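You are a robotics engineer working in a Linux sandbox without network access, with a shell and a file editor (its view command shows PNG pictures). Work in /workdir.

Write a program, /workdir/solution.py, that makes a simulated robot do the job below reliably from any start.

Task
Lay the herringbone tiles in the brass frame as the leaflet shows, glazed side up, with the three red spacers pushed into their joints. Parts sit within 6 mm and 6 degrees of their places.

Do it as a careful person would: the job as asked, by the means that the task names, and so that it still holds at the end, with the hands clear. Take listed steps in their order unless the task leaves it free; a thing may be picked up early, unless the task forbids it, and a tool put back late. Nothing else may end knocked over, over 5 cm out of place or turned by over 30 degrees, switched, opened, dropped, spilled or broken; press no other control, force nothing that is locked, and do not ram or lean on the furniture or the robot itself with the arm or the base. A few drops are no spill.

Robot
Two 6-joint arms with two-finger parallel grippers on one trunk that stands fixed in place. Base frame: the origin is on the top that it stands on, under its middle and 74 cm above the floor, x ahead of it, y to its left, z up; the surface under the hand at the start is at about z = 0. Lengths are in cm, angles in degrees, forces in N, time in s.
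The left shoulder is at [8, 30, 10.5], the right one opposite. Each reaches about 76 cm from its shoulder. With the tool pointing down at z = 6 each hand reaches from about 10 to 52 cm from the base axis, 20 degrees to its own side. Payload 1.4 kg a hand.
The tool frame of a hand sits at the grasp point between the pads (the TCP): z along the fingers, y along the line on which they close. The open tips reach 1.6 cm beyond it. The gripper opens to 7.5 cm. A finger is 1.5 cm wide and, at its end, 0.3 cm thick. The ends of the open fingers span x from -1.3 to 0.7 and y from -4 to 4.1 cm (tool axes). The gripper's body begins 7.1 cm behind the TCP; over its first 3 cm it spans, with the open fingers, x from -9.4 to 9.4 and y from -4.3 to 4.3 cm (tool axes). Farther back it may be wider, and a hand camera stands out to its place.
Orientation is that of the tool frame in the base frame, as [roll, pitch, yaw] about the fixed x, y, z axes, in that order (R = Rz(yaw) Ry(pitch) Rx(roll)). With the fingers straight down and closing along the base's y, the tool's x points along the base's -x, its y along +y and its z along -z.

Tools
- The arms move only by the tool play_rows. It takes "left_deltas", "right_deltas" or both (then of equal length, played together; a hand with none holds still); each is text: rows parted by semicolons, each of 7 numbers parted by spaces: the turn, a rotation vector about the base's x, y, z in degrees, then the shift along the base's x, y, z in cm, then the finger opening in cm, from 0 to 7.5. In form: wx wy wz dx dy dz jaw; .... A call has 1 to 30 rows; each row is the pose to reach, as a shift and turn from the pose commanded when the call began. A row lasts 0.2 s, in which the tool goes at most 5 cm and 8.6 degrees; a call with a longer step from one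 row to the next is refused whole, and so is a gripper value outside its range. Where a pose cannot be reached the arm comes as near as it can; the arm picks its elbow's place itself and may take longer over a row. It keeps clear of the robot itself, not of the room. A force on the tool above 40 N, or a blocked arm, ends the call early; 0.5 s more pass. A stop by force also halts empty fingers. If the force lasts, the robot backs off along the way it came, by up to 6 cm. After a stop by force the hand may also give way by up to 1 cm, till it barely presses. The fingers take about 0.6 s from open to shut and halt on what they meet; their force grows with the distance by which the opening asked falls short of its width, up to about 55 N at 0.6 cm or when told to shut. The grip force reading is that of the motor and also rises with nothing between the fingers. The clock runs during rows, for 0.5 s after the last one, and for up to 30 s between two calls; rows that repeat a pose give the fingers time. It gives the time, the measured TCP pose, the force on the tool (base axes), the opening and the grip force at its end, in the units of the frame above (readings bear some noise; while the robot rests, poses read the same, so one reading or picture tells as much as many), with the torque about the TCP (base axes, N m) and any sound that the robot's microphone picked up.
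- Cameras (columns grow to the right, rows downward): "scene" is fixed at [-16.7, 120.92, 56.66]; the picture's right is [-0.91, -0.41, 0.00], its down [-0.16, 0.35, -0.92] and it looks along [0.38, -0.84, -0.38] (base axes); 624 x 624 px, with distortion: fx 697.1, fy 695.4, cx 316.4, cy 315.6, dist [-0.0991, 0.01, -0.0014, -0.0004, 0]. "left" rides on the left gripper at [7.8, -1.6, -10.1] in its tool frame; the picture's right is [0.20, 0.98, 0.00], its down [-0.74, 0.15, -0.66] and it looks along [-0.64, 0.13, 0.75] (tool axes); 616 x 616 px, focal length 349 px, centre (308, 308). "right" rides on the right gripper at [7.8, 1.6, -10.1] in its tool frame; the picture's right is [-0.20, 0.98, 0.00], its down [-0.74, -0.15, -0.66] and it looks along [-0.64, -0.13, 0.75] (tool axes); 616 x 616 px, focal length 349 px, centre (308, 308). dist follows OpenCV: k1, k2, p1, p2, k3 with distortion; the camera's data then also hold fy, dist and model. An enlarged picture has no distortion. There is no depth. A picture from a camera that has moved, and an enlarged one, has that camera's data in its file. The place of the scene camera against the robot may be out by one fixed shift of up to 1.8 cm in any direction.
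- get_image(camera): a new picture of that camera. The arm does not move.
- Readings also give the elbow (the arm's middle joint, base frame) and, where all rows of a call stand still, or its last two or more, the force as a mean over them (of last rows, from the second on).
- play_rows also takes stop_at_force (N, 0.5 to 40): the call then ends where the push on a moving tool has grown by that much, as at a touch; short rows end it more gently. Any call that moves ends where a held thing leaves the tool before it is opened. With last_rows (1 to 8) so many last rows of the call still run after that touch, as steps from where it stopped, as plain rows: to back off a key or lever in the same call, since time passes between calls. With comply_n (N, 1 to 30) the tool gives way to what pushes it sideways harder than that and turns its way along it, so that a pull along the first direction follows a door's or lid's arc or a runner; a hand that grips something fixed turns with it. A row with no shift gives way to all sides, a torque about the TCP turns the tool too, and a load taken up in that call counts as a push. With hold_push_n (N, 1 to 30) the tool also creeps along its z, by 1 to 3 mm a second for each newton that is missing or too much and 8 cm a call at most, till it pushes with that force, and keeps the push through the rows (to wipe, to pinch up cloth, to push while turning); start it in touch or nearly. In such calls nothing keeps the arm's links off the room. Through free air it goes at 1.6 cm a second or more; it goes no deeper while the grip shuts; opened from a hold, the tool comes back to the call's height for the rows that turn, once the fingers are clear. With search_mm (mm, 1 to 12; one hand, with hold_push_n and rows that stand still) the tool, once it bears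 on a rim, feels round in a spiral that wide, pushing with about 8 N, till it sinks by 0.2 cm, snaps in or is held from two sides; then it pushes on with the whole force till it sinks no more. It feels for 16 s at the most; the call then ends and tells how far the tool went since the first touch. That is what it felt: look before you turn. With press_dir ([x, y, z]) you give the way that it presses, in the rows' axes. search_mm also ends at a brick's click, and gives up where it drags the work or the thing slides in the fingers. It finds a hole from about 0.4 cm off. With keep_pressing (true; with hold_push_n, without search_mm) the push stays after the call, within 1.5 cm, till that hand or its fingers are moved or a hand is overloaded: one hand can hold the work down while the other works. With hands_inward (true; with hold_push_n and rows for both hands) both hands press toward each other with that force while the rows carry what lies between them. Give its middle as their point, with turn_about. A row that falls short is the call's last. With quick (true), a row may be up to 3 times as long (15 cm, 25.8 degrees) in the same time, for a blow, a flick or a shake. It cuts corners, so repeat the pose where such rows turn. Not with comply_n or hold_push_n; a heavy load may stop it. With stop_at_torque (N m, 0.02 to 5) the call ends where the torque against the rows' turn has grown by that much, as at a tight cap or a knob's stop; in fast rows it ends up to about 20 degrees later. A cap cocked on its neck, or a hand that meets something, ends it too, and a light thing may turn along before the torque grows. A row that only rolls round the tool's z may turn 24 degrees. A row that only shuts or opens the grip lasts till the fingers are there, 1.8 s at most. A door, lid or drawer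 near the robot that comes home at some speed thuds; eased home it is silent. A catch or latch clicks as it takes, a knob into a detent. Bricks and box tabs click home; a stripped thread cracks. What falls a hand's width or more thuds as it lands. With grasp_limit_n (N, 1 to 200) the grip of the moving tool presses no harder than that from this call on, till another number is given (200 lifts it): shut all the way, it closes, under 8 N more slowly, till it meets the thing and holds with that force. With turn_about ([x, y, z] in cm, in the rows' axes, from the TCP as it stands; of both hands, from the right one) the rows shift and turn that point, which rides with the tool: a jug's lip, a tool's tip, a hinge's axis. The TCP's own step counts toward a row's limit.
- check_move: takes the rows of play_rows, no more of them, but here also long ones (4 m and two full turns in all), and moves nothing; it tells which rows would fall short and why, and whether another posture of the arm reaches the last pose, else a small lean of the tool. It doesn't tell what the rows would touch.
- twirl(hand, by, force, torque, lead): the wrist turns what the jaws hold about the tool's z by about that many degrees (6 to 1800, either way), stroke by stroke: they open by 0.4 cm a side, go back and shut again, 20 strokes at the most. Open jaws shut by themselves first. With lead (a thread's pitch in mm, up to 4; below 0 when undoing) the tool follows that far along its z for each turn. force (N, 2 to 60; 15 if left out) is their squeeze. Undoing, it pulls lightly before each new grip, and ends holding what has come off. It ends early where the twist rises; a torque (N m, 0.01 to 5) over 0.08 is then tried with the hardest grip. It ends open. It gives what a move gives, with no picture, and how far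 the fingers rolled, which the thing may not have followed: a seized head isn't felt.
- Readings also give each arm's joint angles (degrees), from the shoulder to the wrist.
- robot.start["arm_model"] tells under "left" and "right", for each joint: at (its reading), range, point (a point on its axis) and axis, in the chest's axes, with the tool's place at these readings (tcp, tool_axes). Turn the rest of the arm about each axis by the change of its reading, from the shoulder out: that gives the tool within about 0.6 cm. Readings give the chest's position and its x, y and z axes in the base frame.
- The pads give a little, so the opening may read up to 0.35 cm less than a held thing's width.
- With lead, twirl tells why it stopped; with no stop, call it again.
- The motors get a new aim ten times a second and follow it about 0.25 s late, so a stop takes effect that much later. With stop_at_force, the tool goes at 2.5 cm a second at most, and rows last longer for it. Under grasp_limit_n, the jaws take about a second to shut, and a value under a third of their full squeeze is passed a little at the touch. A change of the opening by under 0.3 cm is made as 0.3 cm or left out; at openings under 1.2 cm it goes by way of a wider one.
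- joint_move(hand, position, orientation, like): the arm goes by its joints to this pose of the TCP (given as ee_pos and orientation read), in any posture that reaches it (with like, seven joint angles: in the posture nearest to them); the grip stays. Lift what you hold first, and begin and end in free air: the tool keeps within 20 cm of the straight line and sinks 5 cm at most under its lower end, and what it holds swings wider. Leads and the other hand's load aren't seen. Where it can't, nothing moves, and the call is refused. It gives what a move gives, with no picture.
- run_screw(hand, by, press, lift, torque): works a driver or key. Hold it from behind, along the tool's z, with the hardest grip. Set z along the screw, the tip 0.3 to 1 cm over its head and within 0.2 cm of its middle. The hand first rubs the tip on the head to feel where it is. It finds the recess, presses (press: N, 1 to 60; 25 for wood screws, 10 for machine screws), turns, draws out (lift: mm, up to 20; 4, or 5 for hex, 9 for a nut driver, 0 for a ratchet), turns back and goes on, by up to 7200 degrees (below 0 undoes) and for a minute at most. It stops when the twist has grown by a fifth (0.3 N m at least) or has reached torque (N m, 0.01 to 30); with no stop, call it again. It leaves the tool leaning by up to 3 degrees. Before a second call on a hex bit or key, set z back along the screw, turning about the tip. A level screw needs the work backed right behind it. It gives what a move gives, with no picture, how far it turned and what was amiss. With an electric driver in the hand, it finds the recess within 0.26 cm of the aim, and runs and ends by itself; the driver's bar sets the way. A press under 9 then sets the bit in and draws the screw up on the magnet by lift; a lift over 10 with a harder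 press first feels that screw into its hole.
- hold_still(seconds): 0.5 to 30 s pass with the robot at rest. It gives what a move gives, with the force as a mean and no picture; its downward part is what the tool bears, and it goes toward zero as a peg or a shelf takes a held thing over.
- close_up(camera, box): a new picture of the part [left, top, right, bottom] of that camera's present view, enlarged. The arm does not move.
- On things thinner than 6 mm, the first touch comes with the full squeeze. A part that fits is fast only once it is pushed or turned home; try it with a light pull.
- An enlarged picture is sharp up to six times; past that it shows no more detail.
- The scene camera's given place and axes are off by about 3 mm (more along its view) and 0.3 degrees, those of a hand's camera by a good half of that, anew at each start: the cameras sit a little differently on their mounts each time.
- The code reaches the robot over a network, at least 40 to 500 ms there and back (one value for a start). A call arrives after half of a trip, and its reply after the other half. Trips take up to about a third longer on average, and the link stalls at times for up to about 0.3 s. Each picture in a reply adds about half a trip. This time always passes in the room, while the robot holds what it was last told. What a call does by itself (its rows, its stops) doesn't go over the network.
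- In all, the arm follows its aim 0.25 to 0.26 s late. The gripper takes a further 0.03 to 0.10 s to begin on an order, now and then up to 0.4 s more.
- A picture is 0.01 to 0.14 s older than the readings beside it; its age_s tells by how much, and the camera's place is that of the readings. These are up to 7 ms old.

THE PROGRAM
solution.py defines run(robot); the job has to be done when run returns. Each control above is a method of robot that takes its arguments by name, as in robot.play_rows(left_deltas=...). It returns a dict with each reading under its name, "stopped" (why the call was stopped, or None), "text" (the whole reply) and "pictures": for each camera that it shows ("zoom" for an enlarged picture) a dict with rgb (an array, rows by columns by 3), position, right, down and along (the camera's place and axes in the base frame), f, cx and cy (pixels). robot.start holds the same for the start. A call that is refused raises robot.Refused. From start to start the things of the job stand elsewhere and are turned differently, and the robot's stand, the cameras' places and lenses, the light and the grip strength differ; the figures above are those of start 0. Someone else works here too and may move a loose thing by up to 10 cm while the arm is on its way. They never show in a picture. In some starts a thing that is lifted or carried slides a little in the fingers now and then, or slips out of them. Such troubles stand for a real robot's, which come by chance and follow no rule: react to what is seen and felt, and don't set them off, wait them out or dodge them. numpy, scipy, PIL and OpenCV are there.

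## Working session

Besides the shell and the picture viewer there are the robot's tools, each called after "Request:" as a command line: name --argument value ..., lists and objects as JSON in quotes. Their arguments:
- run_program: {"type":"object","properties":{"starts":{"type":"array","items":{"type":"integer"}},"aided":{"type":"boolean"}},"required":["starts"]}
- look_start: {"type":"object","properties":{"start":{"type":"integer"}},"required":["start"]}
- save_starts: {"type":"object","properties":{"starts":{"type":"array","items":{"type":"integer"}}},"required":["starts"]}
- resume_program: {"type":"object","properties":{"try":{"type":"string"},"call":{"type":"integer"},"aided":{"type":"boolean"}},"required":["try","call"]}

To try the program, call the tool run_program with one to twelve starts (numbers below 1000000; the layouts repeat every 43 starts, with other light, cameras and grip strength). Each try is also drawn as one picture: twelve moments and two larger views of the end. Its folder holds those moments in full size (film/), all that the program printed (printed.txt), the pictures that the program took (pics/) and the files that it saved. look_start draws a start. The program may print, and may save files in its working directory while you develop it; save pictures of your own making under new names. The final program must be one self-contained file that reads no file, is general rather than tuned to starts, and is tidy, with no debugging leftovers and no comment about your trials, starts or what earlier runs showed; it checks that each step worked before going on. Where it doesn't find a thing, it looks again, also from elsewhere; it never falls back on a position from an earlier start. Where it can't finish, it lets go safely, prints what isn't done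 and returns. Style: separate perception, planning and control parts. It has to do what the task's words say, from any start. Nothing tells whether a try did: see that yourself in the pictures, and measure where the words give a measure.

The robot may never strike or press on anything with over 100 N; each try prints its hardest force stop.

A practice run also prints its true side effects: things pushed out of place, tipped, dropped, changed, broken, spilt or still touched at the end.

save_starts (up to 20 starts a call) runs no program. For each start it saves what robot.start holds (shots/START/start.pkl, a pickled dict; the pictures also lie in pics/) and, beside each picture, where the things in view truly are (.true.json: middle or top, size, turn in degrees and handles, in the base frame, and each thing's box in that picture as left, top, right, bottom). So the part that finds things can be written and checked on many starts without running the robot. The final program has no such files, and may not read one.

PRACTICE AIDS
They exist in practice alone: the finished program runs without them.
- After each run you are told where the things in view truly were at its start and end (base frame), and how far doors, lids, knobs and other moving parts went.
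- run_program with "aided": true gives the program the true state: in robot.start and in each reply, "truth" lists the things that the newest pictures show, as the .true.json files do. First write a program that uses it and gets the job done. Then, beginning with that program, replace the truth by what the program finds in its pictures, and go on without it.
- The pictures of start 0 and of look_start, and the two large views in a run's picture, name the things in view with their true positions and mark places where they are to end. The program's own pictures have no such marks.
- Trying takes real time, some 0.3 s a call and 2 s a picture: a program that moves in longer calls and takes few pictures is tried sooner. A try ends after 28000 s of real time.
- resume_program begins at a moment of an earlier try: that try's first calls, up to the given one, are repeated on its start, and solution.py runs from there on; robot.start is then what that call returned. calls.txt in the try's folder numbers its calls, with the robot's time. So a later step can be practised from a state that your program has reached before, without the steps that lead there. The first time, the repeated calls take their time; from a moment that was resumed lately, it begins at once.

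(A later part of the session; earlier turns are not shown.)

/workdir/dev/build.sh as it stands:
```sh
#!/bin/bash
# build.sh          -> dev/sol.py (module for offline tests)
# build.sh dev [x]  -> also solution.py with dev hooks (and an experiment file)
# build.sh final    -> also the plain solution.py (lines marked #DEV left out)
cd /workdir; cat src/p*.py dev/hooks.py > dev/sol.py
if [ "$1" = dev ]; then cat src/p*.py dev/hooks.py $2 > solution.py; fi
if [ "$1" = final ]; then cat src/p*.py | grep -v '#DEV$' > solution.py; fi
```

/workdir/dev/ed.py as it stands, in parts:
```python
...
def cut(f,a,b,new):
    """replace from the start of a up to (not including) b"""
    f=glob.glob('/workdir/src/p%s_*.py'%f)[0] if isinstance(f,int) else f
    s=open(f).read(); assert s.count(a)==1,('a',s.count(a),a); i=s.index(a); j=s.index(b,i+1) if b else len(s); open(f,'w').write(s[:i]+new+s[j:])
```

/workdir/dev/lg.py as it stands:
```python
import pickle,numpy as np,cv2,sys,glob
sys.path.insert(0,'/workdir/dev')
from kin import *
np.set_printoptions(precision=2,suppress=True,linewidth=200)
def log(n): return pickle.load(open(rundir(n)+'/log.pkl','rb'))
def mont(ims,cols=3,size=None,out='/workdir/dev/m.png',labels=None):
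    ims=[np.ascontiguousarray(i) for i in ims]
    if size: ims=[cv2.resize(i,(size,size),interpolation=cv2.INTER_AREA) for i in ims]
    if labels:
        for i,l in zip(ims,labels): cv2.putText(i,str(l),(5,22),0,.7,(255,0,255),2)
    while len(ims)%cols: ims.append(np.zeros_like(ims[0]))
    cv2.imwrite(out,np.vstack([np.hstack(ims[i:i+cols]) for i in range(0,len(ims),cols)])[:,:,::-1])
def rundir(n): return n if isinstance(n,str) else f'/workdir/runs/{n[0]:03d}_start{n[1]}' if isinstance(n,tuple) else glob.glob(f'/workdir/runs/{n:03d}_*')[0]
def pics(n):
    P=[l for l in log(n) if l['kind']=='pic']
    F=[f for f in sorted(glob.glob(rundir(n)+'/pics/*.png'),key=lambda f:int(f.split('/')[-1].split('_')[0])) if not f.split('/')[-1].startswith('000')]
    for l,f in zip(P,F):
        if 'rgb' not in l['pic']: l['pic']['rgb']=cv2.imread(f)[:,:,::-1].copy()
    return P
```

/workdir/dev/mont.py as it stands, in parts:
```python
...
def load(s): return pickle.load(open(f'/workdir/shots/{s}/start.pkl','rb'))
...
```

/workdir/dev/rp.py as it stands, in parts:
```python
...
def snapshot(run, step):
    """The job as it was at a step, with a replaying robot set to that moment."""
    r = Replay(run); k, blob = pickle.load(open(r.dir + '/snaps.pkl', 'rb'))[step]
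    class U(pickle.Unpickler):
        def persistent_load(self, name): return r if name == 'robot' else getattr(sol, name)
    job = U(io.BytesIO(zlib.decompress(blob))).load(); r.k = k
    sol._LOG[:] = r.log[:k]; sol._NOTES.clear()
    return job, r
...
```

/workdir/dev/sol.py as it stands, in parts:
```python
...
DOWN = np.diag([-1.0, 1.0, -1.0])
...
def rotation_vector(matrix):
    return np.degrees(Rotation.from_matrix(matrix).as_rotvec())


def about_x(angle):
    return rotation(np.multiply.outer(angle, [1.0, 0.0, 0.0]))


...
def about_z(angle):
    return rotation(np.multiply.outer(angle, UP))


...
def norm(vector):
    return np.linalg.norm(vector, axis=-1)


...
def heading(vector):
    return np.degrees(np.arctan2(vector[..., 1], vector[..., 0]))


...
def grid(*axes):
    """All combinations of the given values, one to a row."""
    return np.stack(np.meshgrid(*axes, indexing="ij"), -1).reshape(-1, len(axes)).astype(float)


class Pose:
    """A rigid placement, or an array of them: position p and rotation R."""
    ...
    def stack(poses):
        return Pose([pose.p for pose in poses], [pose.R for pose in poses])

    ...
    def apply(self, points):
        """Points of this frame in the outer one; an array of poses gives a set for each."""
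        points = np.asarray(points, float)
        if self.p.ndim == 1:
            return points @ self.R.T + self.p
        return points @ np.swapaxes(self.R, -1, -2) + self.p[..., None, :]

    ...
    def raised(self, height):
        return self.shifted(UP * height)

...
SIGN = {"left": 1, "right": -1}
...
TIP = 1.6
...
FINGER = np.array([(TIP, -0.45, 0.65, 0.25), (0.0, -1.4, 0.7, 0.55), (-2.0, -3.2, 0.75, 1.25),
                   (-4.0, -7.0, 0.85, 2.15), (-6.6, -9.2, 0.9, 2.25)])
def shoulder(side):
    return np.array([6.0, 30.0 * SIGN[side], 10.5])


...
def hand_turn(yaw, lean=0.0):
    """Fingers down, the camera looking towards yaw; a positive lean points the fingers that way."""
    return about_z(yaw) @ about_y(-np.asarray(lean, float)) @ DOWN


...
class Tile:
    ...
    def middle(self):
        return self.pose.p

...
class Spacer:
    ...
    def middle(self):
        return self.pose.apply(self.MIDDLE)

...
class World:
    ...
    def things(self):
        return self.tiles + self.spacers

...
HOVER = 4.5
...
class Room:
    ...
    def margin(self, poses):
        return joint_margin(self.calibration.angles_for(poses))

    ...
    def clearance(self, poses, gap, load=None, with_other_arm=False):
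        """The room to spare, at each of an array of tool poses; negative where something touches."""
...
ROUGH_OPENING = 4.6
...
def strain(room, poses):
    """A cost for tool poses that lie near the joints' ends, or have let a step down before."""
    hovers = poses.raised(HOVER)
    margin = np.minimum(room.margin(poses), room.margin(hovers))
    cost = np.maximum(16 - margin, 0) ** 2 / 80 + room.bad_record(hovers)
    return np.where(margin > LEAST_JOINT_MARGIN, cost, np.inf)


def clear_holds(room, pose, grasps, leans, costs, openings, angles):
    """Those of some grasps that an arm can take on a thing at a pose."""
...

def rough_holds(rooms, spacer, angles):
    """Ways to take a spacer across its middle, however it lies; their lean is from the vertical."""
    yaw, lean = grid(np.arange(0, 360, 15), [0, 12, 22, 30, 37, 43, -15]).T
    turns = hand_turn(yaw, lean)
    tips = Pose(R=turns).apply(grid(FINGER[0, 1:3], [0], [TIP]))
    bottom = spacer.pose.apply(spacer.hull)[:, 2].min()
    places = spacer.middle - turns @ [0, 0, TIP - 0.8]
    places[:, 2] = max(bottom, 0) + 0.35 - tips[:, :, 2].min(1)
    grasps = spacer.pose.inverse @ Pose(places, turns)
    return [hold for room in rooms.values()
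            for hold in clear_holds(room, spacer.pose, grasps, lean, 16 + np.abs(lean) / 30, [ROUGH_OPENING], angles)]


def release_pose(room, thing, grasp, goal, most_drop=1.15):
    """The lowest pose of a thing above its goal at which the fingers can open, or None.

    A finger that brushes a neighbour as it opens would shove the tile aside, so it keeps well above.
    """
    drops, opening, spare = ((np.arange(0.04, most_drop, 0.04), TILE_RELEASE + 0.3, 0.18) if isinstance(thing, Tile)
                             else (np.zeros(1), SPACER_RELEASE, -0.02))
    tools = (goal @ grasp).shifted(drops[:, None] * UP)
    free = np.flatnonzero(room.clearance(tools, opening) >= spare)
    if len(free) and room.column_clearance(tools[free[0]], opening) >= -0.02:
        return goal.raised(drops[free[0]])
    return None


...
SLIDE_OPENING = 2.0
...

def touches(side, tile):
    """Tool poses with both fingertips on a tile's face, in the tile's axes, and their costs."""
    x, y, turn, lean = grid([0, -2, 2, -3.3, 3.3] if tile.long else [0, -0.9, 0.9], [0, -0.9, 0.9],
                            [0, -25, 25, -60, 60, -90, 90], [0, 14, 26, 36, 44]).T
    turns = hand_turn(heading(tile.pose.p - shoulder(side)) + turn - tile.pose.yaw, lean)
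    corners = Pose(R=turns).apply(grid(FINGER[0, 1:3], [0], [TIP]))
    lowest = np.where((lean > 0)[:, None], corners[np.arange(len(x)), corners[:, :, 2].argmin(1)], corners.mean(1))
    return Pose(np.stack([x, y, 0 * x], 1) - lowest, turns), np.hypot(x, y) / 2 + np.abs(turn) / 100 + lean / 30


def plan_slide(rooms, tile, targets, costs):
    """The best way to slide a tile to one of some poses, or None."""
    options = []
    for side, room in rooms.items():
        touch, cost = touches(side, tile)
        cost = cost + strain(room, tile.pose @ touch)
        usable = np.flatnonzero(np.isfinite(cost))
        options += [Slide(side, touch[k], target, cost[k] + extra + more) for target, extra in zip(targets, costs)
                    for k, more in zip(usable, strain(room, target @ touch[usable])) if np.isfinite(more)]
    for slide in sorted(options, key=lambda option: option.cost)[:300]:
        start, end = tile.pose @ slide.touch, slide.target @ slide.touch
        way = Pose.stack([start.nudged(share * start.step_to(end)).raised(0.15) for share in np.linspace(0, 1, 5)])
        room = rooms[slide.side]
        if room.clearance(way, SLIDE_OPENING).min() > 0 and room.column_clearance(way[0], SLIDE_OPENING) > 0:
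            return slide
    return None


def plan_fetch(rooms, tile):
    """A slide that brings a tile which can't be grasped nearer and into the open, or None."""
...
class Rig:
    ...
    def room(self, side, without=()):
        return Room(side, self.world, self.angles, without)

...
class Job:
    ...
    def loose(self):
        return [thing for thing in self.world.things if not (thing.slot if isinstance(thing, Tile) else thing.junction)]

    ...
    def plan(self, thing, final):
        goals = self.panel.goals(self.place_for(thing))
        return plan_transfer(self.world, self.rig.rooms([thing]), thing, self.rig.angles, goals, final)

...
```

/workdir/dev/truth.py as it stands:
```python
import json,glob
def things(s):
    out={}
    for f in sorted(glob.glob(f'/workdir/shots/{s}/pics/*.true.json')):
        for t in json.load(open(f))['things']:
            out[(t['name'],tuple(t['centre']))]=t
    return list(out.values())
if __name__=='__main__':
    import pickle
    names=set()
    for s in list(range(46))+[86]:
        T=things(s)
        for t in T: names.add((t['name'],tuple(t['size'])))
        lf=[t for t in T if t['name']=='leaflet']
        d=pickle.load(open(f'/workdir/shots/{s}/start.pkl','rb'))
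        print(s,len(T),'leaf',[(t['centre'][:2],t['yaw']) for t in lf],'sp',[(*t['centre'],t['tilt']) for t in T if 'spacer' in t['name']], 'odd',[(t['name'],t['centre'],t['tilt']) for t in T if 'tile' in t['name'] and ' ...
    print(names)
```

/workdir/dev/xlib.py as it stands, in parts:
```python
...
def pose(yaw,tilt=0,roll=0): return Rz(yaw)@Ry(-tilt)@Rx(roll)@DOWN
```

```bash
cd /workdir; ls start0/pics shots/1/pics; ls runs/017_start1 runs/017_start1/film | head -40; grep -n "LEAFLET_BOXES\|RACK_BOXES\|CARTON_BOXES" -A2 src/p3_shapes.py | head -40
```

```text
shots/1/pics:
000_left.json
000_left.png
000_left.true.json
000_right.json
000_right.png
000_right.true.json
000_scene.json
000_scene.png
000_scene.true.json

start0/pics:
000_left.json
000_left.png
000_right.json
000_right.png
000_scene.json
000_scene.png
runs/017_start1:
calls.txt
film
film.png
log.pkl
notes.txt
pics
printed.txt
snaps.pkl
solution.py

runs/017_start1/film:
00_0s.png
01_38s.png
02_95s.png
03_134s.png
04_191s.png
05_267s.png
06_332s.png
07_462s.png
08_633s.png
09_782s.png
10_914s.png
11_984s.png
184:RACK_BOXES = [Box(Pose([0, 0, 0.95]), (2.3, 7.55, 0.95))]
185:LEAFLET_BOXES = [Box(Pose(R=about_y(30.0)) @ Pose([0.5, 0, 15.3]), (0.6, 21.3, 15.5)),
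186-                 Box(Pose([14.0, 0, 7.0]), (5.5, 21.3, 7.0))]
187:CARTON_BOXES = [Box(Pose([5.5, 0, 7.0]), (5.8, 8.8, 7.2))]
188-CHART_CELL, CHART_X, CHART_Y = 0.3, np.arange(-4, 80, 0.3), np.arange(-84, 84, 0.3)
189-
```

```bash
cd /workdir; cat src/p3_shapes.py
```

```text
# ======================================================================================
# Perception: the spacers
# ======================================================================================

def ring(radius, z):
    return about_z(np.arange(0.0, 360, 15)) @ [radius * 1.004, 0, z]


class Spacer:
    """A spacer; its pose lies under the middle of the flange, z up the knob, x along the T's stem."""
    KNOB, HEIGHT, FLANGE, BLADE = 0.8, 2.0, 1.4, 0.8
    GOOD_FIT, FAIR_FIT = 0.045, 0.1
    MIDDLE = np.array([0.0, 0.0, 0.7])
    BODY = [np.vstack([ring(FLANGE, 0), ring(FLANGE, 0.2), ring(KNOB, 0.4)]),
            np.vstack([ring(KNOB, 0), ring(KNOB, HEIGHT - 0.1), ring(KNOB - 0.1, HEIGHT)]),
            np.vstack([grid([-0.12, 0.12], [-0.9, 0.9], [0, -0.45]), grid([-0.05, 0.05], [-0.8, 0.8], [-BLADE])]),
            np.vstack([grid([0, 0.9], [-0.12, 0.12], [0, -0.45]), grid([0, 0.8], [-0.05, 0.05], [-BLADE])])]
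    MARK = [grid([-0.125, 0.125], [-0.55, 0.55], [HEIGHT]), grid([0, 0.58], [-0.125, 0.125], [HEIGHT])]

    def __init__(self, pose):
        self.pose = pose
        self.measured, self.turn_known = False, False
        self.sightings, self.weight, self.junction = 0, 0.0, None

    def __str__(self):
        return "spacer"

    @property
    def middle(self):
        return self.pose.apply(self.MIDDLE)

    @property
    def hull(self):
        return np.vstack(self.BODY)

    def sighted(self, middle, weight):
        """Takes a rough sighting into the mean of such, unless the pose has been measured."""
        self.sightings += 1
        if not self.measured:
            self.weight = 0.7 * self.weight + weight
            self.pose = self.pose.shifted((middle - self.middle) * weight / self.weight)

    def boxes(self, pose=None, margin=0.0):
        pose = pose or self.pose
        if not self.measured:
            return [Box(pose.raised(self.MIDDLE[2]), np.full(3, 1.6 + margin))]
        return [Box(pose @ Pose([0, 0, z]), np.array(half) + margin) for z, half in
                ((0.12, (1.3, 1.3, 0.15)), (1.0, (0.75, 0.75, 1.0)), (-0.4, (0.8, 0.8, 0.4)))]


def outline(mask, strength, unknown, count):
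    """Points on a mask's border, set on the steepest fall of strength, away from unknown pixels."""
    contours = cv2.findContours(mask.astype(np.uint8), cv2.RETR_EXTERNAL, cv2.CHAIN_APPROX_NONE)[0]
    points = np.vstack([contour[:, 0] for contour in contours]) + 0.5
    inside = (points > 3).all(1) & (points < np.array(mask.shape[::-1]) - 3).all(1)
    points = points[inside & (sample(grow(unknown, 3).astype(np.uint8), points, 0) == 0)]
    points = points[::max(1, len(points) // count)]
    if not len(points):
        return points
    soft = cv2.GaussianBlur(mask.astype(np.float32), (0, 0), 2.5)
    normals = -unit(np.stack([sample(slope, points) for slope in np.gradient(soft)[::-1]], 1))
    fall = -np.gradient(sample(strength, points[:, None] + np.arange(-3, 3.1, 0.5)[:, None] * normals[:, None]), axis=1)
    return points + (0.5 * refine_peak(fall, fall[:, 1:-1].argmax(1) + 1) - 3)[:, None] * normals


def match_outline(camera, pose, parts, pixels):
    """Pairs outline pixels with the nearest sides of some convex parts' joint silhouette."""
    options = []
    for part in parts:
        corners = camera.project(pose.apply(part))[0]
        hull = cv2.convexHull(corners.astype(np.float32), returnPoints=False)[:, 0]
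        starts, ends = hull, np.roll(hull, -1)
        sides = corners[ends] - corners[starts]
        normals = unit(sides)[:, ::-1] * [1, -1]
        distances = pixels @ normals.T - (corners[starts] * normals).sum(1)
        k = distances.argmax(1)
        along = ((pixels - corners[starts[k]]) * sides[k]).sum(1) / np.maximum(norm(sides[k]) ** 2, 1e-9)
        points = part[starts[k]] + np.clip(along, 0, 1)[:, None] * (part[ends[k]] - part[starts[k]])
        options.append(np.column_stack([distances.max(1), points, normals[k]]))
    options = np.array(options)
    best = options[options[:, :, 0].argmin(0), np.arange(len(pixels))]
    return Match(best[:, 1:4], pixels, best[:, 4:])


class SpacerSight:
    """The red outline and the white T of a spacer in an enlarged picture."""

    def __init__(self, picture, camera, middle, unknown):
        self.camera, self.unknown = camera, unknown
        centre, depth = camera.project(middle)
        self.scale = camera.f / depth
        parts = [(norm(blob - centre).min(), blob) for blob in
                 blobs(picture.colours["red"] & ~unknown, 0.5 * self.scale ** 2)]
        nearest = min((distance for distance, _ in parts), default=np.inf)
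        self.shown = nearest < 2.0 * self.scale
        if not self.shown:
            return
        pixels = np.vstack([blob for distance, blob in parts if distance < nearest + 0.7 * self.scale])
        self.centre = pixels.mean(0)
        self.mask = np.zeros(unknown.shape, bool)
        self.mask[tuple(pixels.astype(int).T[::-1])] = True
        mark = self.find_mark(picture)
        self.unknown = unknown | (grow(mark, int(0.33 * self.scale)) & ~self.mask)
        self.rim = outline(self.mask | grow(mark, 3), picture.redness, self.unknown, 160)
        self.mark = outline(mark, picture.rgb[..., 1], unknown, 50) if mark.any() else np.zeros((0, 2))
        self.shown = len(self.rim) > 30

    def find_mark(self, picture):
        """The pale strokes on the red; the knob's top turns greyish where it is seen at a slant."""
        green, size = np.log(picture.rgb[..., 1] + 8), 2 * int(0.24 * self.scale) + 1
        contrast = cv2.morphologyEx(green, cv2.MORPH_TOPHAT, cv2.getStructuringElement(cv2.MORPH_ELLIPSE, (size, size)))
        pinkness = picture.redness / (picture.rgb[..., 1] + 8)
        near = grow(self.mask, int(0.5 * self.scale)) & ~self.mask & ~self.unknown
        best = (0.25, np.zeros(near.shape, bool))
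        for blob in blobs(near & (contrast > 0.2), 0.06 * self.scale ** 2):
            mark = np.zeros(near.shape, bool)
            mark[tuple(blob.astype(int).T[::-1])] = True
            mark &= green > np.percentile(green[mark], 80) - np.percentile(contrast[mark], 80) / 2
            around, tone = grow(mark, 4) & ~grow(mark, 2) & ~self.unknown, np.median(pinkness[mark])
            if around.any() and tone > -0.2 and (pinkness[around] > tone + 0.08).mean() > 0.75:
                best = max(best, (self.mask[around].mean(), mark), key=lambda rated: rated[0])
        return best[1]

    def refine(self, pose, rounds, use_mark=True, sure=(1.5, 60.0)):
        """Fits a pose to the sight; sure tells how far, in cm and degrees, it may be from the start."""
        start, prior = pose, np.diag(np.repeat(sure, 3) ** -2.0)
        sets = [(Spacer.BODY, self.rim)] + [(Spacer.MARK, self.mark)] * (use_mark and len(self.mark) > 0)
        for tolerance in self.scale * np.geomspace(0.3, 0.035, rounds):
            information, pull = prior.copy(), -prior @ start.step_to(pose)
            misses = []
            for parts, pixels in sets:
                errors, points, slopes = edge_errors(self.camera, pose, match_outline(self.camera, pose, parts, pixels))
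                rows = motion_slopes(points, slopes, pose.p)
                weights = 1 / (1 + (errors / tolerance) ** 2) / tolerance ** 2
                information += rows.T @ (rows * weights[:, None])
                pull -= rows.T @ (weights * errors)
                misses.append(np.minimum(np.abs(errors) / self.scale, 0.2).mean())
            pose = pose.nudged(np.linalg.solve(information, pull))
        return sum(misses) + self.contradiction(pose), pose

    def contradiction(self, pose):
        """A cost for silhouette that isn't red, and for a T that shows or not against the pose."""
        model = np.zeros(self.mask.shape, np.uint8)
        for part in Spacer.BODY:
            fill_hull(model, self.camera, pose.apply(part))
        bare = ((model > 0) & ~self.mask & ~self.unknown).sum() / max(model.sum(), 1)
        top = pose.apply(UP * Spacer.HEIGHT)
        facing = 90 - angle_between(pose.R[:, 2], self.camera.pose.p - top)
        hidden = sample((~self.unknown).astype(np.uint8), self.camera.project(top)[0][None], 0)[0] == 0
        wrong = facing < 0 if len(self.mark) else facing > 25 and not hidden
        return 0.3 * bare + 0.1 * wrong

    def search(self):
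        """The best pose from starts in all attitudes."""
        middle = self.camera.pose.p + self.camera.rays(self.centre) * self.camera.f / self.scale
        turns = [about_z(way) @ about_y(tilt) for tilt, count in ((0, 1), (35, 6), (70, 8), (108, 12), (150, 4))
                 for way in np.linspace(0, 360, count, endpoint=False)]
        rough = sorted((self.refine(Pose(middle - turn @ Spacer.MIDDLE, turn), 5, use_mark=False) for turn in turns),
                       key=lambda rated: rated[0])
        distinct = []
        for _, pose in rough:
            if len(distinct) < 3 and all(angle_between(pose.R[:, 2], other.R[:, 2]) > 15 for other in distinct):
                distinct.append(pose)
        turned = [self.refine(pose @ Pose(R=about_z(yaw)), 7) for pose in distinct for yaw in np.arange(0.0, 360, 45)]
        return self.refine(min(turned, key=lambda rated: rated[0])[1], 10)


# ======================================================================================
# Perception: large things, found in all the survey's pictures at once
# ======================================================================================

Patch = namedtuple("Patch", "feature z x y weight")
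FRAME_LOOK = [Patch("brass", 2.0, (-half, half), (-half, half), weight)
              for half, weight in ((12.4, -1), (11.1, 3), (10.1, -3), (8.8, 1))]
RACK_LOOK = [Patch("light", 1.9, (-2.25, 2.25), (-7.5, 7.5), 1)] + [
    Patch("light", 1.9, (-0.8, 0.8), (y - 0.8, y + 0.8), -8.8) for y in (-5, 0, 5)]
LEAFLET_LOOK = [Patch("print", 0, (0, 2), (-24, 24), -1), Patch("print", 0, (0, 2), (-21, 21), 2),
                Patch("print", 0, (-2, 0), (-21, 21), -1), Patch("print", 9, (4.2, 6.2), (-25, 25), -1),
                Patch("print", 9, (4.2, 6.2), (-21, 21), 2)]
CARTON_LOOK = [Patch("green", 8.1, (0, 3), (-7.6, 7.6), 1), Patch("green", 8.1, (-3, 0), (-7.6, 7.6), -1),
               Patch("grey", 1.7, (0, 2), (-10, 10), -1), Patch("grey", 1.7, (0, 2), (-7.6, 7.6), 2),
               Patch("grey", 1.7, (-2, 0), (-7.6, 7.6), -1)]
RACK_BOXES = [Box(Pose([0, 0, 0.95]), (2.3, 7.55, 0.95))]
LEAFLET_BOXES = [Box(Pose(R=about_y(30.0)) @ Pose([0.5, 0, 15.3]), (0.6, 21.3, 15.5)),
                 Box(Pose([14.0, 0, 7.0]), (5.5, 21.3, 7.0))]
CARTON_BOXES = [Box(Pose([5.5, 0, 7.0]), (5.8, 8.8, 7.2))]
CHART_CELL, CHART_X, CHART_Y = 0.3, np.arange(-4, 80, 0.3), np.arange(-84, 84, 0.3)


def feature_image(picture, feature):
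    colours = picture.colours
    if feature == "light":
        light = np.clip(picture.tones[2] - picture.level, -0.7, 0.15)
        return np.where(colours["red"], -0.7, np.where(colours["wood"] | (light < -0.6), light, -0.15)) / 0.7
    if feature == "print":
        return (colours["grey"] | colours["green"] | colours["red"]) * 2.0 - 1
    return colours[feature] * 2.0 - 1


def chart(views, feature, z, known):
    """A feature as it shows on a level, averaged over the views; known boxes are left out."""
    cells = grid(CHART_X, CHART_Y, [z])
    total, weights = np.zeros(len(cells)), np.zeros(len(cells))
    for view in views:
        picture, _, camera = view
        shown = (picture.clear & ~covered(view, known)).astype(np.uint8)
        pixels, depth = camera.project(cells)
        seen = np.flatnonzero((depth > 2) & (pixels > 0).all(1) & (pixels < len(shown)).all(1))
        weight = sample(shown, pixels[seen], 0) * (30 / norm(cells[seen] - camera.pose.p)) ** 3
        total[seen] += weight * sample(feature_image(picture, feature).astype(np.float32), pixels[seen])
        weights[seen] += weight
    return (total / (weights + 0.01)).reshape(len(CHART_X), -1).astype(np.float32)


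def find_large_thing(views, look, known, near=None):
    """The pose on the table at which a look fits best, facing the robot, and how well, up to 1."""
    charts = {key: chart(views, *key, known) for key in {patch[:2] for patch in look}}
    reach = int(max(np.hypot(np.abs(patch.x).max(), np.abs(patch.y).max()) for patch in look) / CHART_CELL) + 1
    offsets = grid(*[np.arange(-reach, reach + 1) * CHART_CELL] * 2, [0])
    places = grid(CHART_X, CHART_Y, [0])
    allowed = True if near is None else norm(places - near) < 45

    def rate(yaw):
        x, y, _ = (offsets @ about_z(yaw)).T
        score, most = 0, 0
        for key, values in charts.items():
            kernel = sum(patch.weight * np.clip(np.minimum(x - patch.x[0], patch.x[1] - x) / CHART_CELL + 0.5, 0, 1)
                         * np.clip(np.minimum(y - patch.y[0], patch.y[1] - y) / CHART_CELL + 0.5, 0, 1)
                         for patch in look if patch[:2] == key).reshape(2 * reach + 1, -1).astype(np.float32)
            score = score + cv2.filter2D(values, -1, kernel, borderType=cv2.BORDER_CONSTANT).ravel()
            most += np.abs(kernel).sum()
        score = np.where(allowed, score / most, -1)
        return score.max(), yaw, places[score.argmax()]

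    best = max(map(rate, np.arange(-44.0, 45, 4)), key=lambda rated: rated[0])
    for turn in (2, 1):
        best = max([best, rate(best[1] - turn), rate(best[1] + turn)], key=lambda rated: rated[0])
    return flat_pose(*best[2], best[1]), best[0]
```

```bash
cd /workdir/dev; python - <<'E'
import cv2,glob,numpy as np
a=cv2.imread('../shots/1/pics/000_scene.png')
f=sorted(glob.glob('../runs/017_start1/pics/*.png'),key=lambda f:int(f.split('/')[-1].split('_')[0]))
b=[x for x in f if 'left' in x][-1]
b=cv2.resize(cv2.imread(b),(624,624))
cv2.imwrite('m.png',np.hstack([cv2.resize(a,(624,624)),b]))
E
cat ds.py | head -30
```

```text
from sol import *
import lg,pickle,json
from lg import mont
from truth import things
def survey(run):
    P=lg.pics(run); opt={s:Optics(s) for s in SIGN}; out=[]
    park={s:joint_angles(s,polar_pose(s,60,11,15,25,10)) for s in SIGN}
    for l in P:
        ang=dict(park); ang[l['side']]=joint_angles(l['side'],Pose(l['p'],l['R']))
        out.append(Picture(l['pic'],opt[l['side']],ang,l['jaw']))
    for s in SIGN: opt[s].calibrate([p for p in out if p.side==s])
    return out
def draw(im,cam,body,pose=None,col=(255,0,255),k=1):
    pose=pose or body.pose
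    for part in [body.edges(pose.local(cam.pose.p),True)]:
        uv,z=cam.project(pose.apply(part.points))
        for u in uv[z>1]:
            if abs(u).max()<3000: cv2.circle(im,(int(u[0]*k),int(u[1]*k)),1,col,-1)
def report(w,st,verbose=True):
    T=[t for t in things(st) if t['name'].endswith(' tile')]; used=set(); out=[]
    for b in w.tiles:
        c=[(norm(np.array(t['centre'][:2])-b.pose.p[:2]),i) for i,t in enumerate(T) if t['name']==str(b)]
        d,i=min(c,default=(99,-1))
        if d<4: used.add(i); out.append('%s%s(%d) d=%.1f,%.1f y=%.0f'%(b.colour[0],'L' if b.long else 's',b.sightings,*(b.pose.p[:2]-T[i]['centre'][:2]),wrap(b.pose.yaw-T[i]['yaw'],b.period)))
        else: out.append('EXTRA %s(%d) %s'%(b,b.sightings,b.pose.p.round(1)))
    out+=['MISSED %s %s'%(t['name'],t['centre']) for i,t in enumerate(T) if i not in used]
    print(st,' | '.join(out))
def report_sp(w,st):
    T=[t for t in things(st) if 'spacer' in t['name']]; out=[]
    for b in w.spacers:
```

View /workdir/dev/m.png

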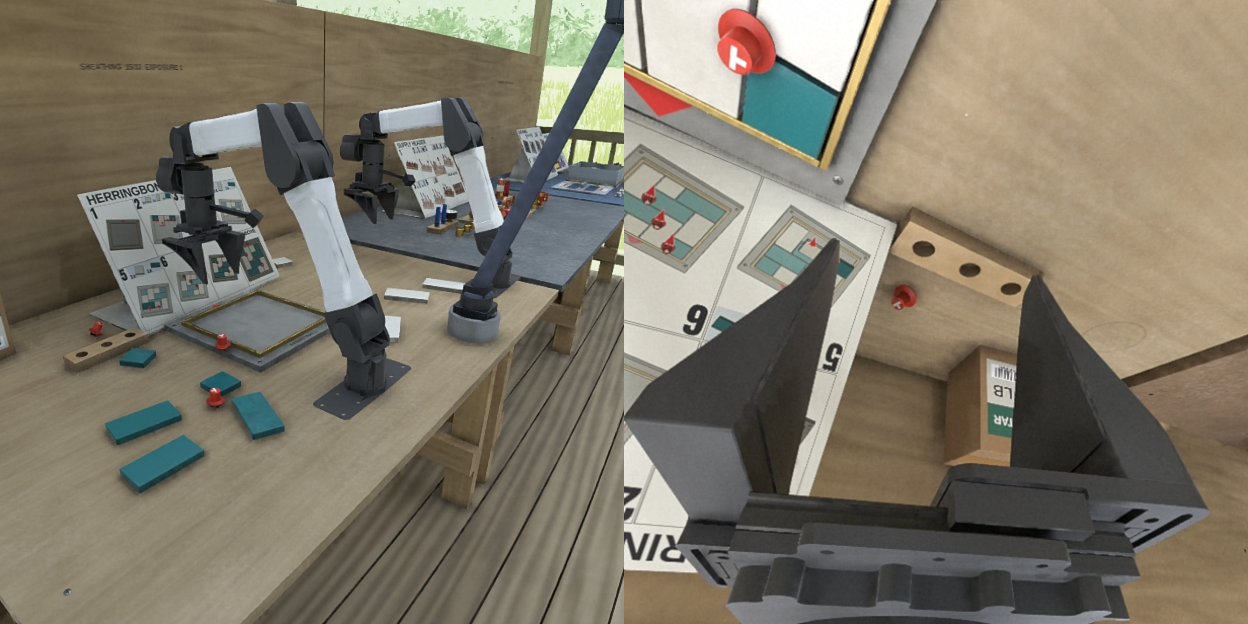

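```bash
cd /workdir/dev; cat > t26.py <<'E'
from rp import *
job,r=snapshot((17,1),22)
w=job.world
th=job.loose()[0]
rooms=job.rig.rooms([th]); room=rooms['left']
print(len(rough_holds(rooms,th,None)))
yaw, lean = grid(np.arange(-60, 61, 15), [12, 22, 30, 37, 43]).T
turns = hand_turn(yaw, lean)
tips = Pose(R=turns).apply(grid(FINGER[0, 1:3], [0], [TIP]))
places = th.middle - turns @ [0, 0, TIP - 0.8]
places[:, 2] = 0.35 - tips[:, :, 2].min(1)
T=Pose(places,turns)
boxes=room.boxes
for k in range(len(yaw)):
    m=min(room.margin(T[k]),room.margin(T[k].raised(HOVER)))
    if m<0: continue
    out=[]
    for i,b in enumerate(boxes[:4]):
        room.boxes=[b]; out.append(min(room.clearance(T[k:k+1].raised(h),4.6)[0] for h in (0,1.2,HOVER)))
    print(yaw[k],lean[k],round(m,1),np.round(out,2))
E
OMP_NUM_THREADS=1 python t26.py; cat truth.py | head -30; python - <<'E'
import json
for t in json.load(open('/workdir/shots/1/pics/000_scene.true.json')):
    if 'leaf' in t['name'] or 'rack' in t['name'] or 'carton' in t['name']: print(t)
E
```

```text
0
-45.0 43.0 9.6 [-0.6   0.23  0.23 -0.82]
-30.0 30.0 9.2 [-1.23 -1.89  0.23  0.23]
-30.0 37.0 25.9 [-1.12 -0.81  0.23  0.23]
-30.0 43.0 35.9 [-1.03  0.23  0.23 -0.05]
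-15.0 30.0 24.0 [-1.1  -2.13  0.23  0.23]
-15.0 37.0 39.0 [-0.92 -1.68  0.23  0.23]
-15.0 43.0 49.2 [-1.22 -1.01  0.23  0.23]
0.0 22.0 0.5 [-0.98 -1.39  0.23  0.23]
0.0 30.0 31.2 [-1.03 -1.28  0.23  0.23]
0.0 37.0 46.3 [-1.03 -1.18  0.23  0.23]
0.0 43.0 56.7 [-0.88 -1.09  0.23  0.23]
15.0 22.0 6.0 [-1.15 -0.87  0.23  0.23]
15.0 30.0 34.3 [-1.2  -0.97  0.23  0.23]
15.0 37.0 49.4 [-1.26 -0.96  0.23  0.23]
15.0 43.0 60.0 [-1.12 -0.87  0.23  0.23]
30.0 22.0 5.3 [-1.09 -1.28  0.23  0.23]
30.0 30.0 33.9 [-1.36 -1.34  0.23  0.23]
30.0 37.0 49.0 [-1.88 -1.45  0.23  0.23]
30.0 43.0 59.6 [-2.06 -1.08  0.23  0.23]
45.0 30.0 29.9 [-2.5  -1.67  0.23  0.23]
45.0 37.0 44.9 [-2.53 -2.16  0.23  0.23]
45.0 43.0 55.3 [-3.05 -1.92  0.23  0.23]
60.0 30.0 21.3 [-4.03 -2.18  0.23  0.23]
60.0 37.0 36.4 [-3.04 -2.86  0.23  0.23]
60.0 43.0 46.5 [-3.97 -2.76  0.23  0.23]
import json,glob
def things(s):
    out={}
    for f in sorted(glob.glob(f'/workdir/shots/{s}/pics/*.true.json')):
        for t in json.load(open(f))['things']:
            out[(t['name'],tuple(t['centre']))]=t
    return list(out.values())
if __name__=='__main__':
    import pickle
    names=set()
    for s in list(range(46))+[86]:
        T=things(s)
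        for t in T: names.add((t['name'],tuple(t['size'])))
        lf=[t for t in T if t['name']=='leaflet']
        d=pickle.load(open(f'/workdir/shots/{s}/start.pkl','rb'))
        print(s,len(T),'leaf',[(t['centre'][:2],t['yaw']) for t in lf],'sp',[(*t['centre'],t['tilt']) for t in T if 'spacer' in t['name']], 'odd',[(t['name'],t['centre'],t['tilt']) for t in T if 'tile' in t['name'] and 'spacer' not in t['name'] and (t['tilt']>0 or t['centre'][2]>0.65)])
    print(names)Traceback (most recent call last):
  File "<stdin>", line 3, in <module>
TypeError: string indices must be integers, not 'str'
```

```bash
cd /workdir/dev; cat > t27.py <<'E'
from synth import *
rows=[]
for st in range(43):
    T=things(st); n=0
    for t in T:
        if t['name'].endswith(' tile') or ('spacer' in t['name'] and 'rack' not in t['name']):
            n+=1
            p=np.array(t['centre']); r=min(norm(p[:2]-shoulder(s)[:2]) for s in SIGN)
            rows.append((r,st,t['name'],t['centre'],t['yaw'],t['tilt']))
    if n!=13: print(st,n,end='; ')
print()
rows.sort(reverse=True)
for r in rows[:32]: print('%.1f'%r[0],*r[1:])
print('near')
for r in rows[-12:]: print('%.1f'%r[0],*r[1:])
E
OMP_NUM_THREADS=1 python t27.py
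```

```text
1 12; 5 12; 6 12; 9 12; 16 12; 18 12; 30 12; 33 12; 34 12; 36 11; 38 12; 41 11; 
66.5 7 red tile spacer [65.8, -0.9, 2.5] -19.0 0
66.2 7 square teal tile [66.4, -2.8, 0.6] -144.0 0
62.5 42 square teal tile [62.0, 2.2, 0.6] -175.0 0
62.2 42 square teal tile [63.8, -7.1, 0.6] -128.0 0
60.7 36 red tile spacer [56.5, 63.7, 1.2] 119.0 108
60.3 22 square teal tile [59.6, -2.4, 0.6] -132.0 0
60.2 36 square teal tile [62.0, 52.2, 0.6] -4.0 0
60.0 31 square teal tile [65.0, 19.3, 0.6] 105.0 0
59.6 28 square teal tile [65.4, 25.1, 0.6] 151.0 0
59.3 12 square teal tile [64.6, 20.8, 0.6] -156.0 0
59.0 10 square teal tile [63.6, 42.6, 0.6] -8.0 0
58.3 39 square teal tile [60.3, 51.3, 0.6] 142.0 0
58.2 21 long teal tile [58.4, 4.6, 0.6] -64.0 0
58.2 18 long teal tile [62.2, 15.0, 0.6] 44.0 0
58.0 28 long teal tile [61.9, 14.6, 0.6] -119.0 0
57.8 41 red tile spacer [53.5, 62.9, 1.2] 118.0 30
57.7 9 long teal tile [62.1, 43.4, 0.6] -173.0 0
57.5 16 long teal tile [60.8, 12.6, 0.6] 67.0 0
57.5 17 red tile spacer [59.0, 7.8, 1.2] 173.0 30
57.2 36 long teal tile [51.1, 65.2, 0.6] 80.0 0
57.1 13 long teal tile [58.2, -6.9, 0.6] -134.0 0
57.0 25 red tile spacer [58.6, 8.1, 1.2] 74.0 30
57.0 13 red tile spacer [55.5, -1.8, 1.4] -156.0 2
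56.9 0 long teal tile [62.9, 27.7, 0.6] 134.0 0
56.6 1 square white tile [58.0, -7.6, 0.6] -108.0 0
56.2 32 red tile spacer [54.7, 2.0, 1.2] -139.0 108
55.5 39 red tile spacer [47.6, 66.7, 1.4] -58.0 2
55.5 41 long teal tile [46.4, 68.0, 0.6] -154.0 0
54.8 32 red tile spacer [54.2, -3.9, 1.2] -126.0 30
54.6 1 red tile spacer [57.7, 47.6, 1.2] -17.0 30
54.3 21 red tile spacer [58.0, 14.5, 1.2] -42.0 108
54.0 14 square teal tile [59.8, 25.8, 0.6] -120.0 0
near
13.3 18 long teal tile [19.3, 29.2, 0.6] 50.0 0
12.9 3 square white tile [16.3, -37.7, 0.6] -85.0 0
12.8 36 long teal tile [15.2, 38.9, 0.6] 11.0 0
12.8 23 square white tile [17.9, -34.7, 0.6] -171.0 0
12.7 42 long teal tile [17.0, -23.6, 0.6] 83.0 0
12.7 24 square white tile [18.3, -26.9, 0.6] -96.0 0
12.4 28 long white tile [15.9, -22.5, 0.6] 96.0 0
12.2 37 long white tile [18.1, -31.2, 0.6] 7.0 0
11.4 20 square white tile [15.8, -35.9, 0.6] 7.0 0
11.1 29 long teal tile [16.3, 34.2, 0.6] 99.0 0
10.8 25 long white tile [16.7, -28.9, 0.6] 111.0 0
10.1 14 long teal tile [15.2, 34.1, 0.6] 100.0 0
```

```bash
cd /workdir/dev; cat ed.py; cp -r ../src ../src_v16; python - <<'E'
from ed import *
cut(7,'def touches(side, tile):','def plan_slide(','''def touches(side, tile):
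    """Tool poses with the fingertips on a tile's face, in the tile's axes, and their costs.

    Rolled on its side the hand can lean farther and so reach farther, but only one finger bears.
    """
    spots = grid([0, -2, 2, -3.3, 3.3, -4, 4] if tile.long else [0, -0.9, 0.9, -1.5, 1.5], [0, -0.9, 0.9, -1.5, 1.5])
    attitudes = np.vstack([grid([0, -25, 25, -60, 60, -90, 90], [0, 14, 26, 36, 44], [0]),
                           grid([0, -25, 25], [44, 50, 55], [-90, 90])])
    k, j = grid(range(len(spots)), range(len(attitudes))).astype(int).T
    (x, y), (turn, lean, roll) = spots[k].T, attitudes[j].T
    turns = hand_turn(heading(tile.pose.p - shoulder(side)) + turn - tile.pose.yaw, lean) @ about_z(roll)
    tips = Pose(R=turns).apply(grid(FINGER[0, 1:3], np.array([-0.5, 0.5]) * (SLIDE_OPENING + 2 * FINGER[0, 3]), [TIP]))
    bearing = tips[:, :, 2:] < tips[:, :, 2:].min(1, keepdims=True) + 0.01
    margin = np.minimum(tile.half[0] - np.abs(x), tile.half[1] - np.abs(y))
    cost = np.hypot(x, y) / 2 + np.abs(turn) / 100 + lean / 30 + np.abs(roll) / 30 + 4 * (margin < 1.2)
    return Pose(np.stack([x, y, 0 * x], 1) - (tips * bearing).sum(1) / bearing.sum(1), turns), cost


''')
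cut(7,'def rough_holds(','def release_pose(','''def rough_holds(rooms, spacer, angles):
    """Ways to take a spacer across its middle, however it lies; their lean is from the vertical."""
    yaw, lean, roll = grid(np.arange(0, 360, 15), [0, 12, 22, 30, 37, 43, -15], [0, -11, 11, -22, 22]).T
    turns = hand_turn(yaw, lean) @ about_x(roll)
    tips = Pose(R=turns).apply(grid(FINGER[0, 1:3], np.array([-0.5, 0.5]) * (ROUGH_OPENING + 2 * FINGER[0, 3]), [TIP]))
    bottom = spacer.pose.apply(spacer.hull)[:, 2].min()
    places = spacer.middle - turns @ [0, 0, TIP - 0.8]
    places[:, 2] = max(bottom, 0) + 0.35 - np.abs(roll) / 200 - tips[:, :, 2].min(1)
    grasps, costs = spacer.pose.inverse @ Pose(places, turns), 16 + np.abs(lean) / 30 + np.abs(roll) / 5
    return [hold for room in rooms.values()
            for hold in clear_holds(room, spacer.pose, grasps, lean, costs, [ROUGH_OPENING], angles)]


''')
E
./build.sh; cat > t26.py <<'E'
from rp import *
import time
job,r=snapshot((17,1),22)
th=job.loose()[0]
t=time.time(); p=job.plan(th,True); print(time.time()-t, p and (p.hold[2:],p.target.p,p.cost, rotation_vector((th.pose@p.hold.grasp).R@DOWN)))
H=rough_holds(job.rig.rooms([th]),th,None); print(len(H),[(h.lean,round(h.cost,1)) for h in H][:20])
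job,r=snapshot((17,7),15)
for th in job.loose():
    if norm(th.middle[:2])>60:
        print(th,th.pose.p); t=time.time(); s=plan_fetch(job.rig.rooms([th]),th); print(time.time()-t, s and (s.side,s.touch.p,s.touch.tilt,s.target.p,s.cost))
        for side,room in job.rig.rooms([th]).items():
            T,c=touches(side,th); c=c+strain(room,th.pose@T); print(side,np.isfinite(c).sum(),np.sort(c)[:5])
E
OMP_NUM_THREADS=1 python t26.py
```

```text
import glob
def sub(f,a,b,n=1):
    f=glob.glob('/workdir/src/p%s_*.py'%f)[0] if isinstance(f,int) else f
    s=open(f).read(); assert s.count(a)>=1,('not found',f,a[:60]); assert n!=1 or s.count(a)==1,('ambiguous',f,a[:60]); open(f,'w').write(s.replace(a,b))
def cut(f,a,b,new):
    """replace from the start of a up to (not including) b"""
    f=glob.glob('/workdir/src/p%s_*.py'%f)[0] if isinstance(f,int) else f
    s=open(f).read(); assert s.count(a)==1,('a',s.count(a),a); i=s.index(a); j=s.index(b,i+1) if b else len(s); open(f,'w').write(s[:i]+new+s[j:])
0.7068338394165039 ((np.float64(30.0), 4.6, np.float64(20.07617245398035)), array([18.  , -6.  ,  0.97]), np.float64(24.07617245398035), array([-10.75, -29.91,  -2.88]))
12 [(np.float64(30.0), np.float64(19.2)), (np.float64(37.0), np.float64(19.4)), (np.float64(37.0), np.float64(21.7)), (np.float64(43.0), np.float64(19.6)), (np.float64(43.0), np.float64(21.9)), (np.float64(30.0), np.float64(21.5)), (np.float64(37.0), np.float64(21.7)), (np.float64(43.0), np.float64(21.9)), (np.float64(22.0), np.float64(21.4)), (np.float64(30.0), np.float64(21.8)), (np.float64(12.0), np.float64(20.9)), (np.float64(43.0), np.float64(19.6))]
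square white tile [ 40.71 -57.58   1.1 ]
0.11235713958740234 ('right', array([-0.09, -0.23,  1.71]), np.float64(166.0), array([ 40.27, -55.12,   1.1 ]), np.float64(-1.0400966724600167))
left 0 [inf inf inf inf inf]
right 1182 [0.47 0.72 0.72 0.87 0.92]
long white tile [ 31.6  -62.18   1.11]
0.10229897499084473 None
left 0 [inf inf inf inf inf]
right 1792 [0.47 0.72 0.72 0.73 0.76]
long white tile [ 13.59 -59.81   1.11]
0.10335326194763184 None
left 0 [inf inf inf inf inf]
right 1772 [0.   0.25 0.25 0.45 0.45]
square teal tile [66.51 -2.45  1.1 ]
0.1311030387878418 ('left', array([-0.09,  0.42,  1.99]), np.float64(130.0), array([58.08, -9.52,  1.1 ]), np.float64(-4.754908413757163))
left 191 [4.67 4.67 4.83 4.83 4.92]
right 353 [4.47 4.47 4.67 4.67 4.83]
```

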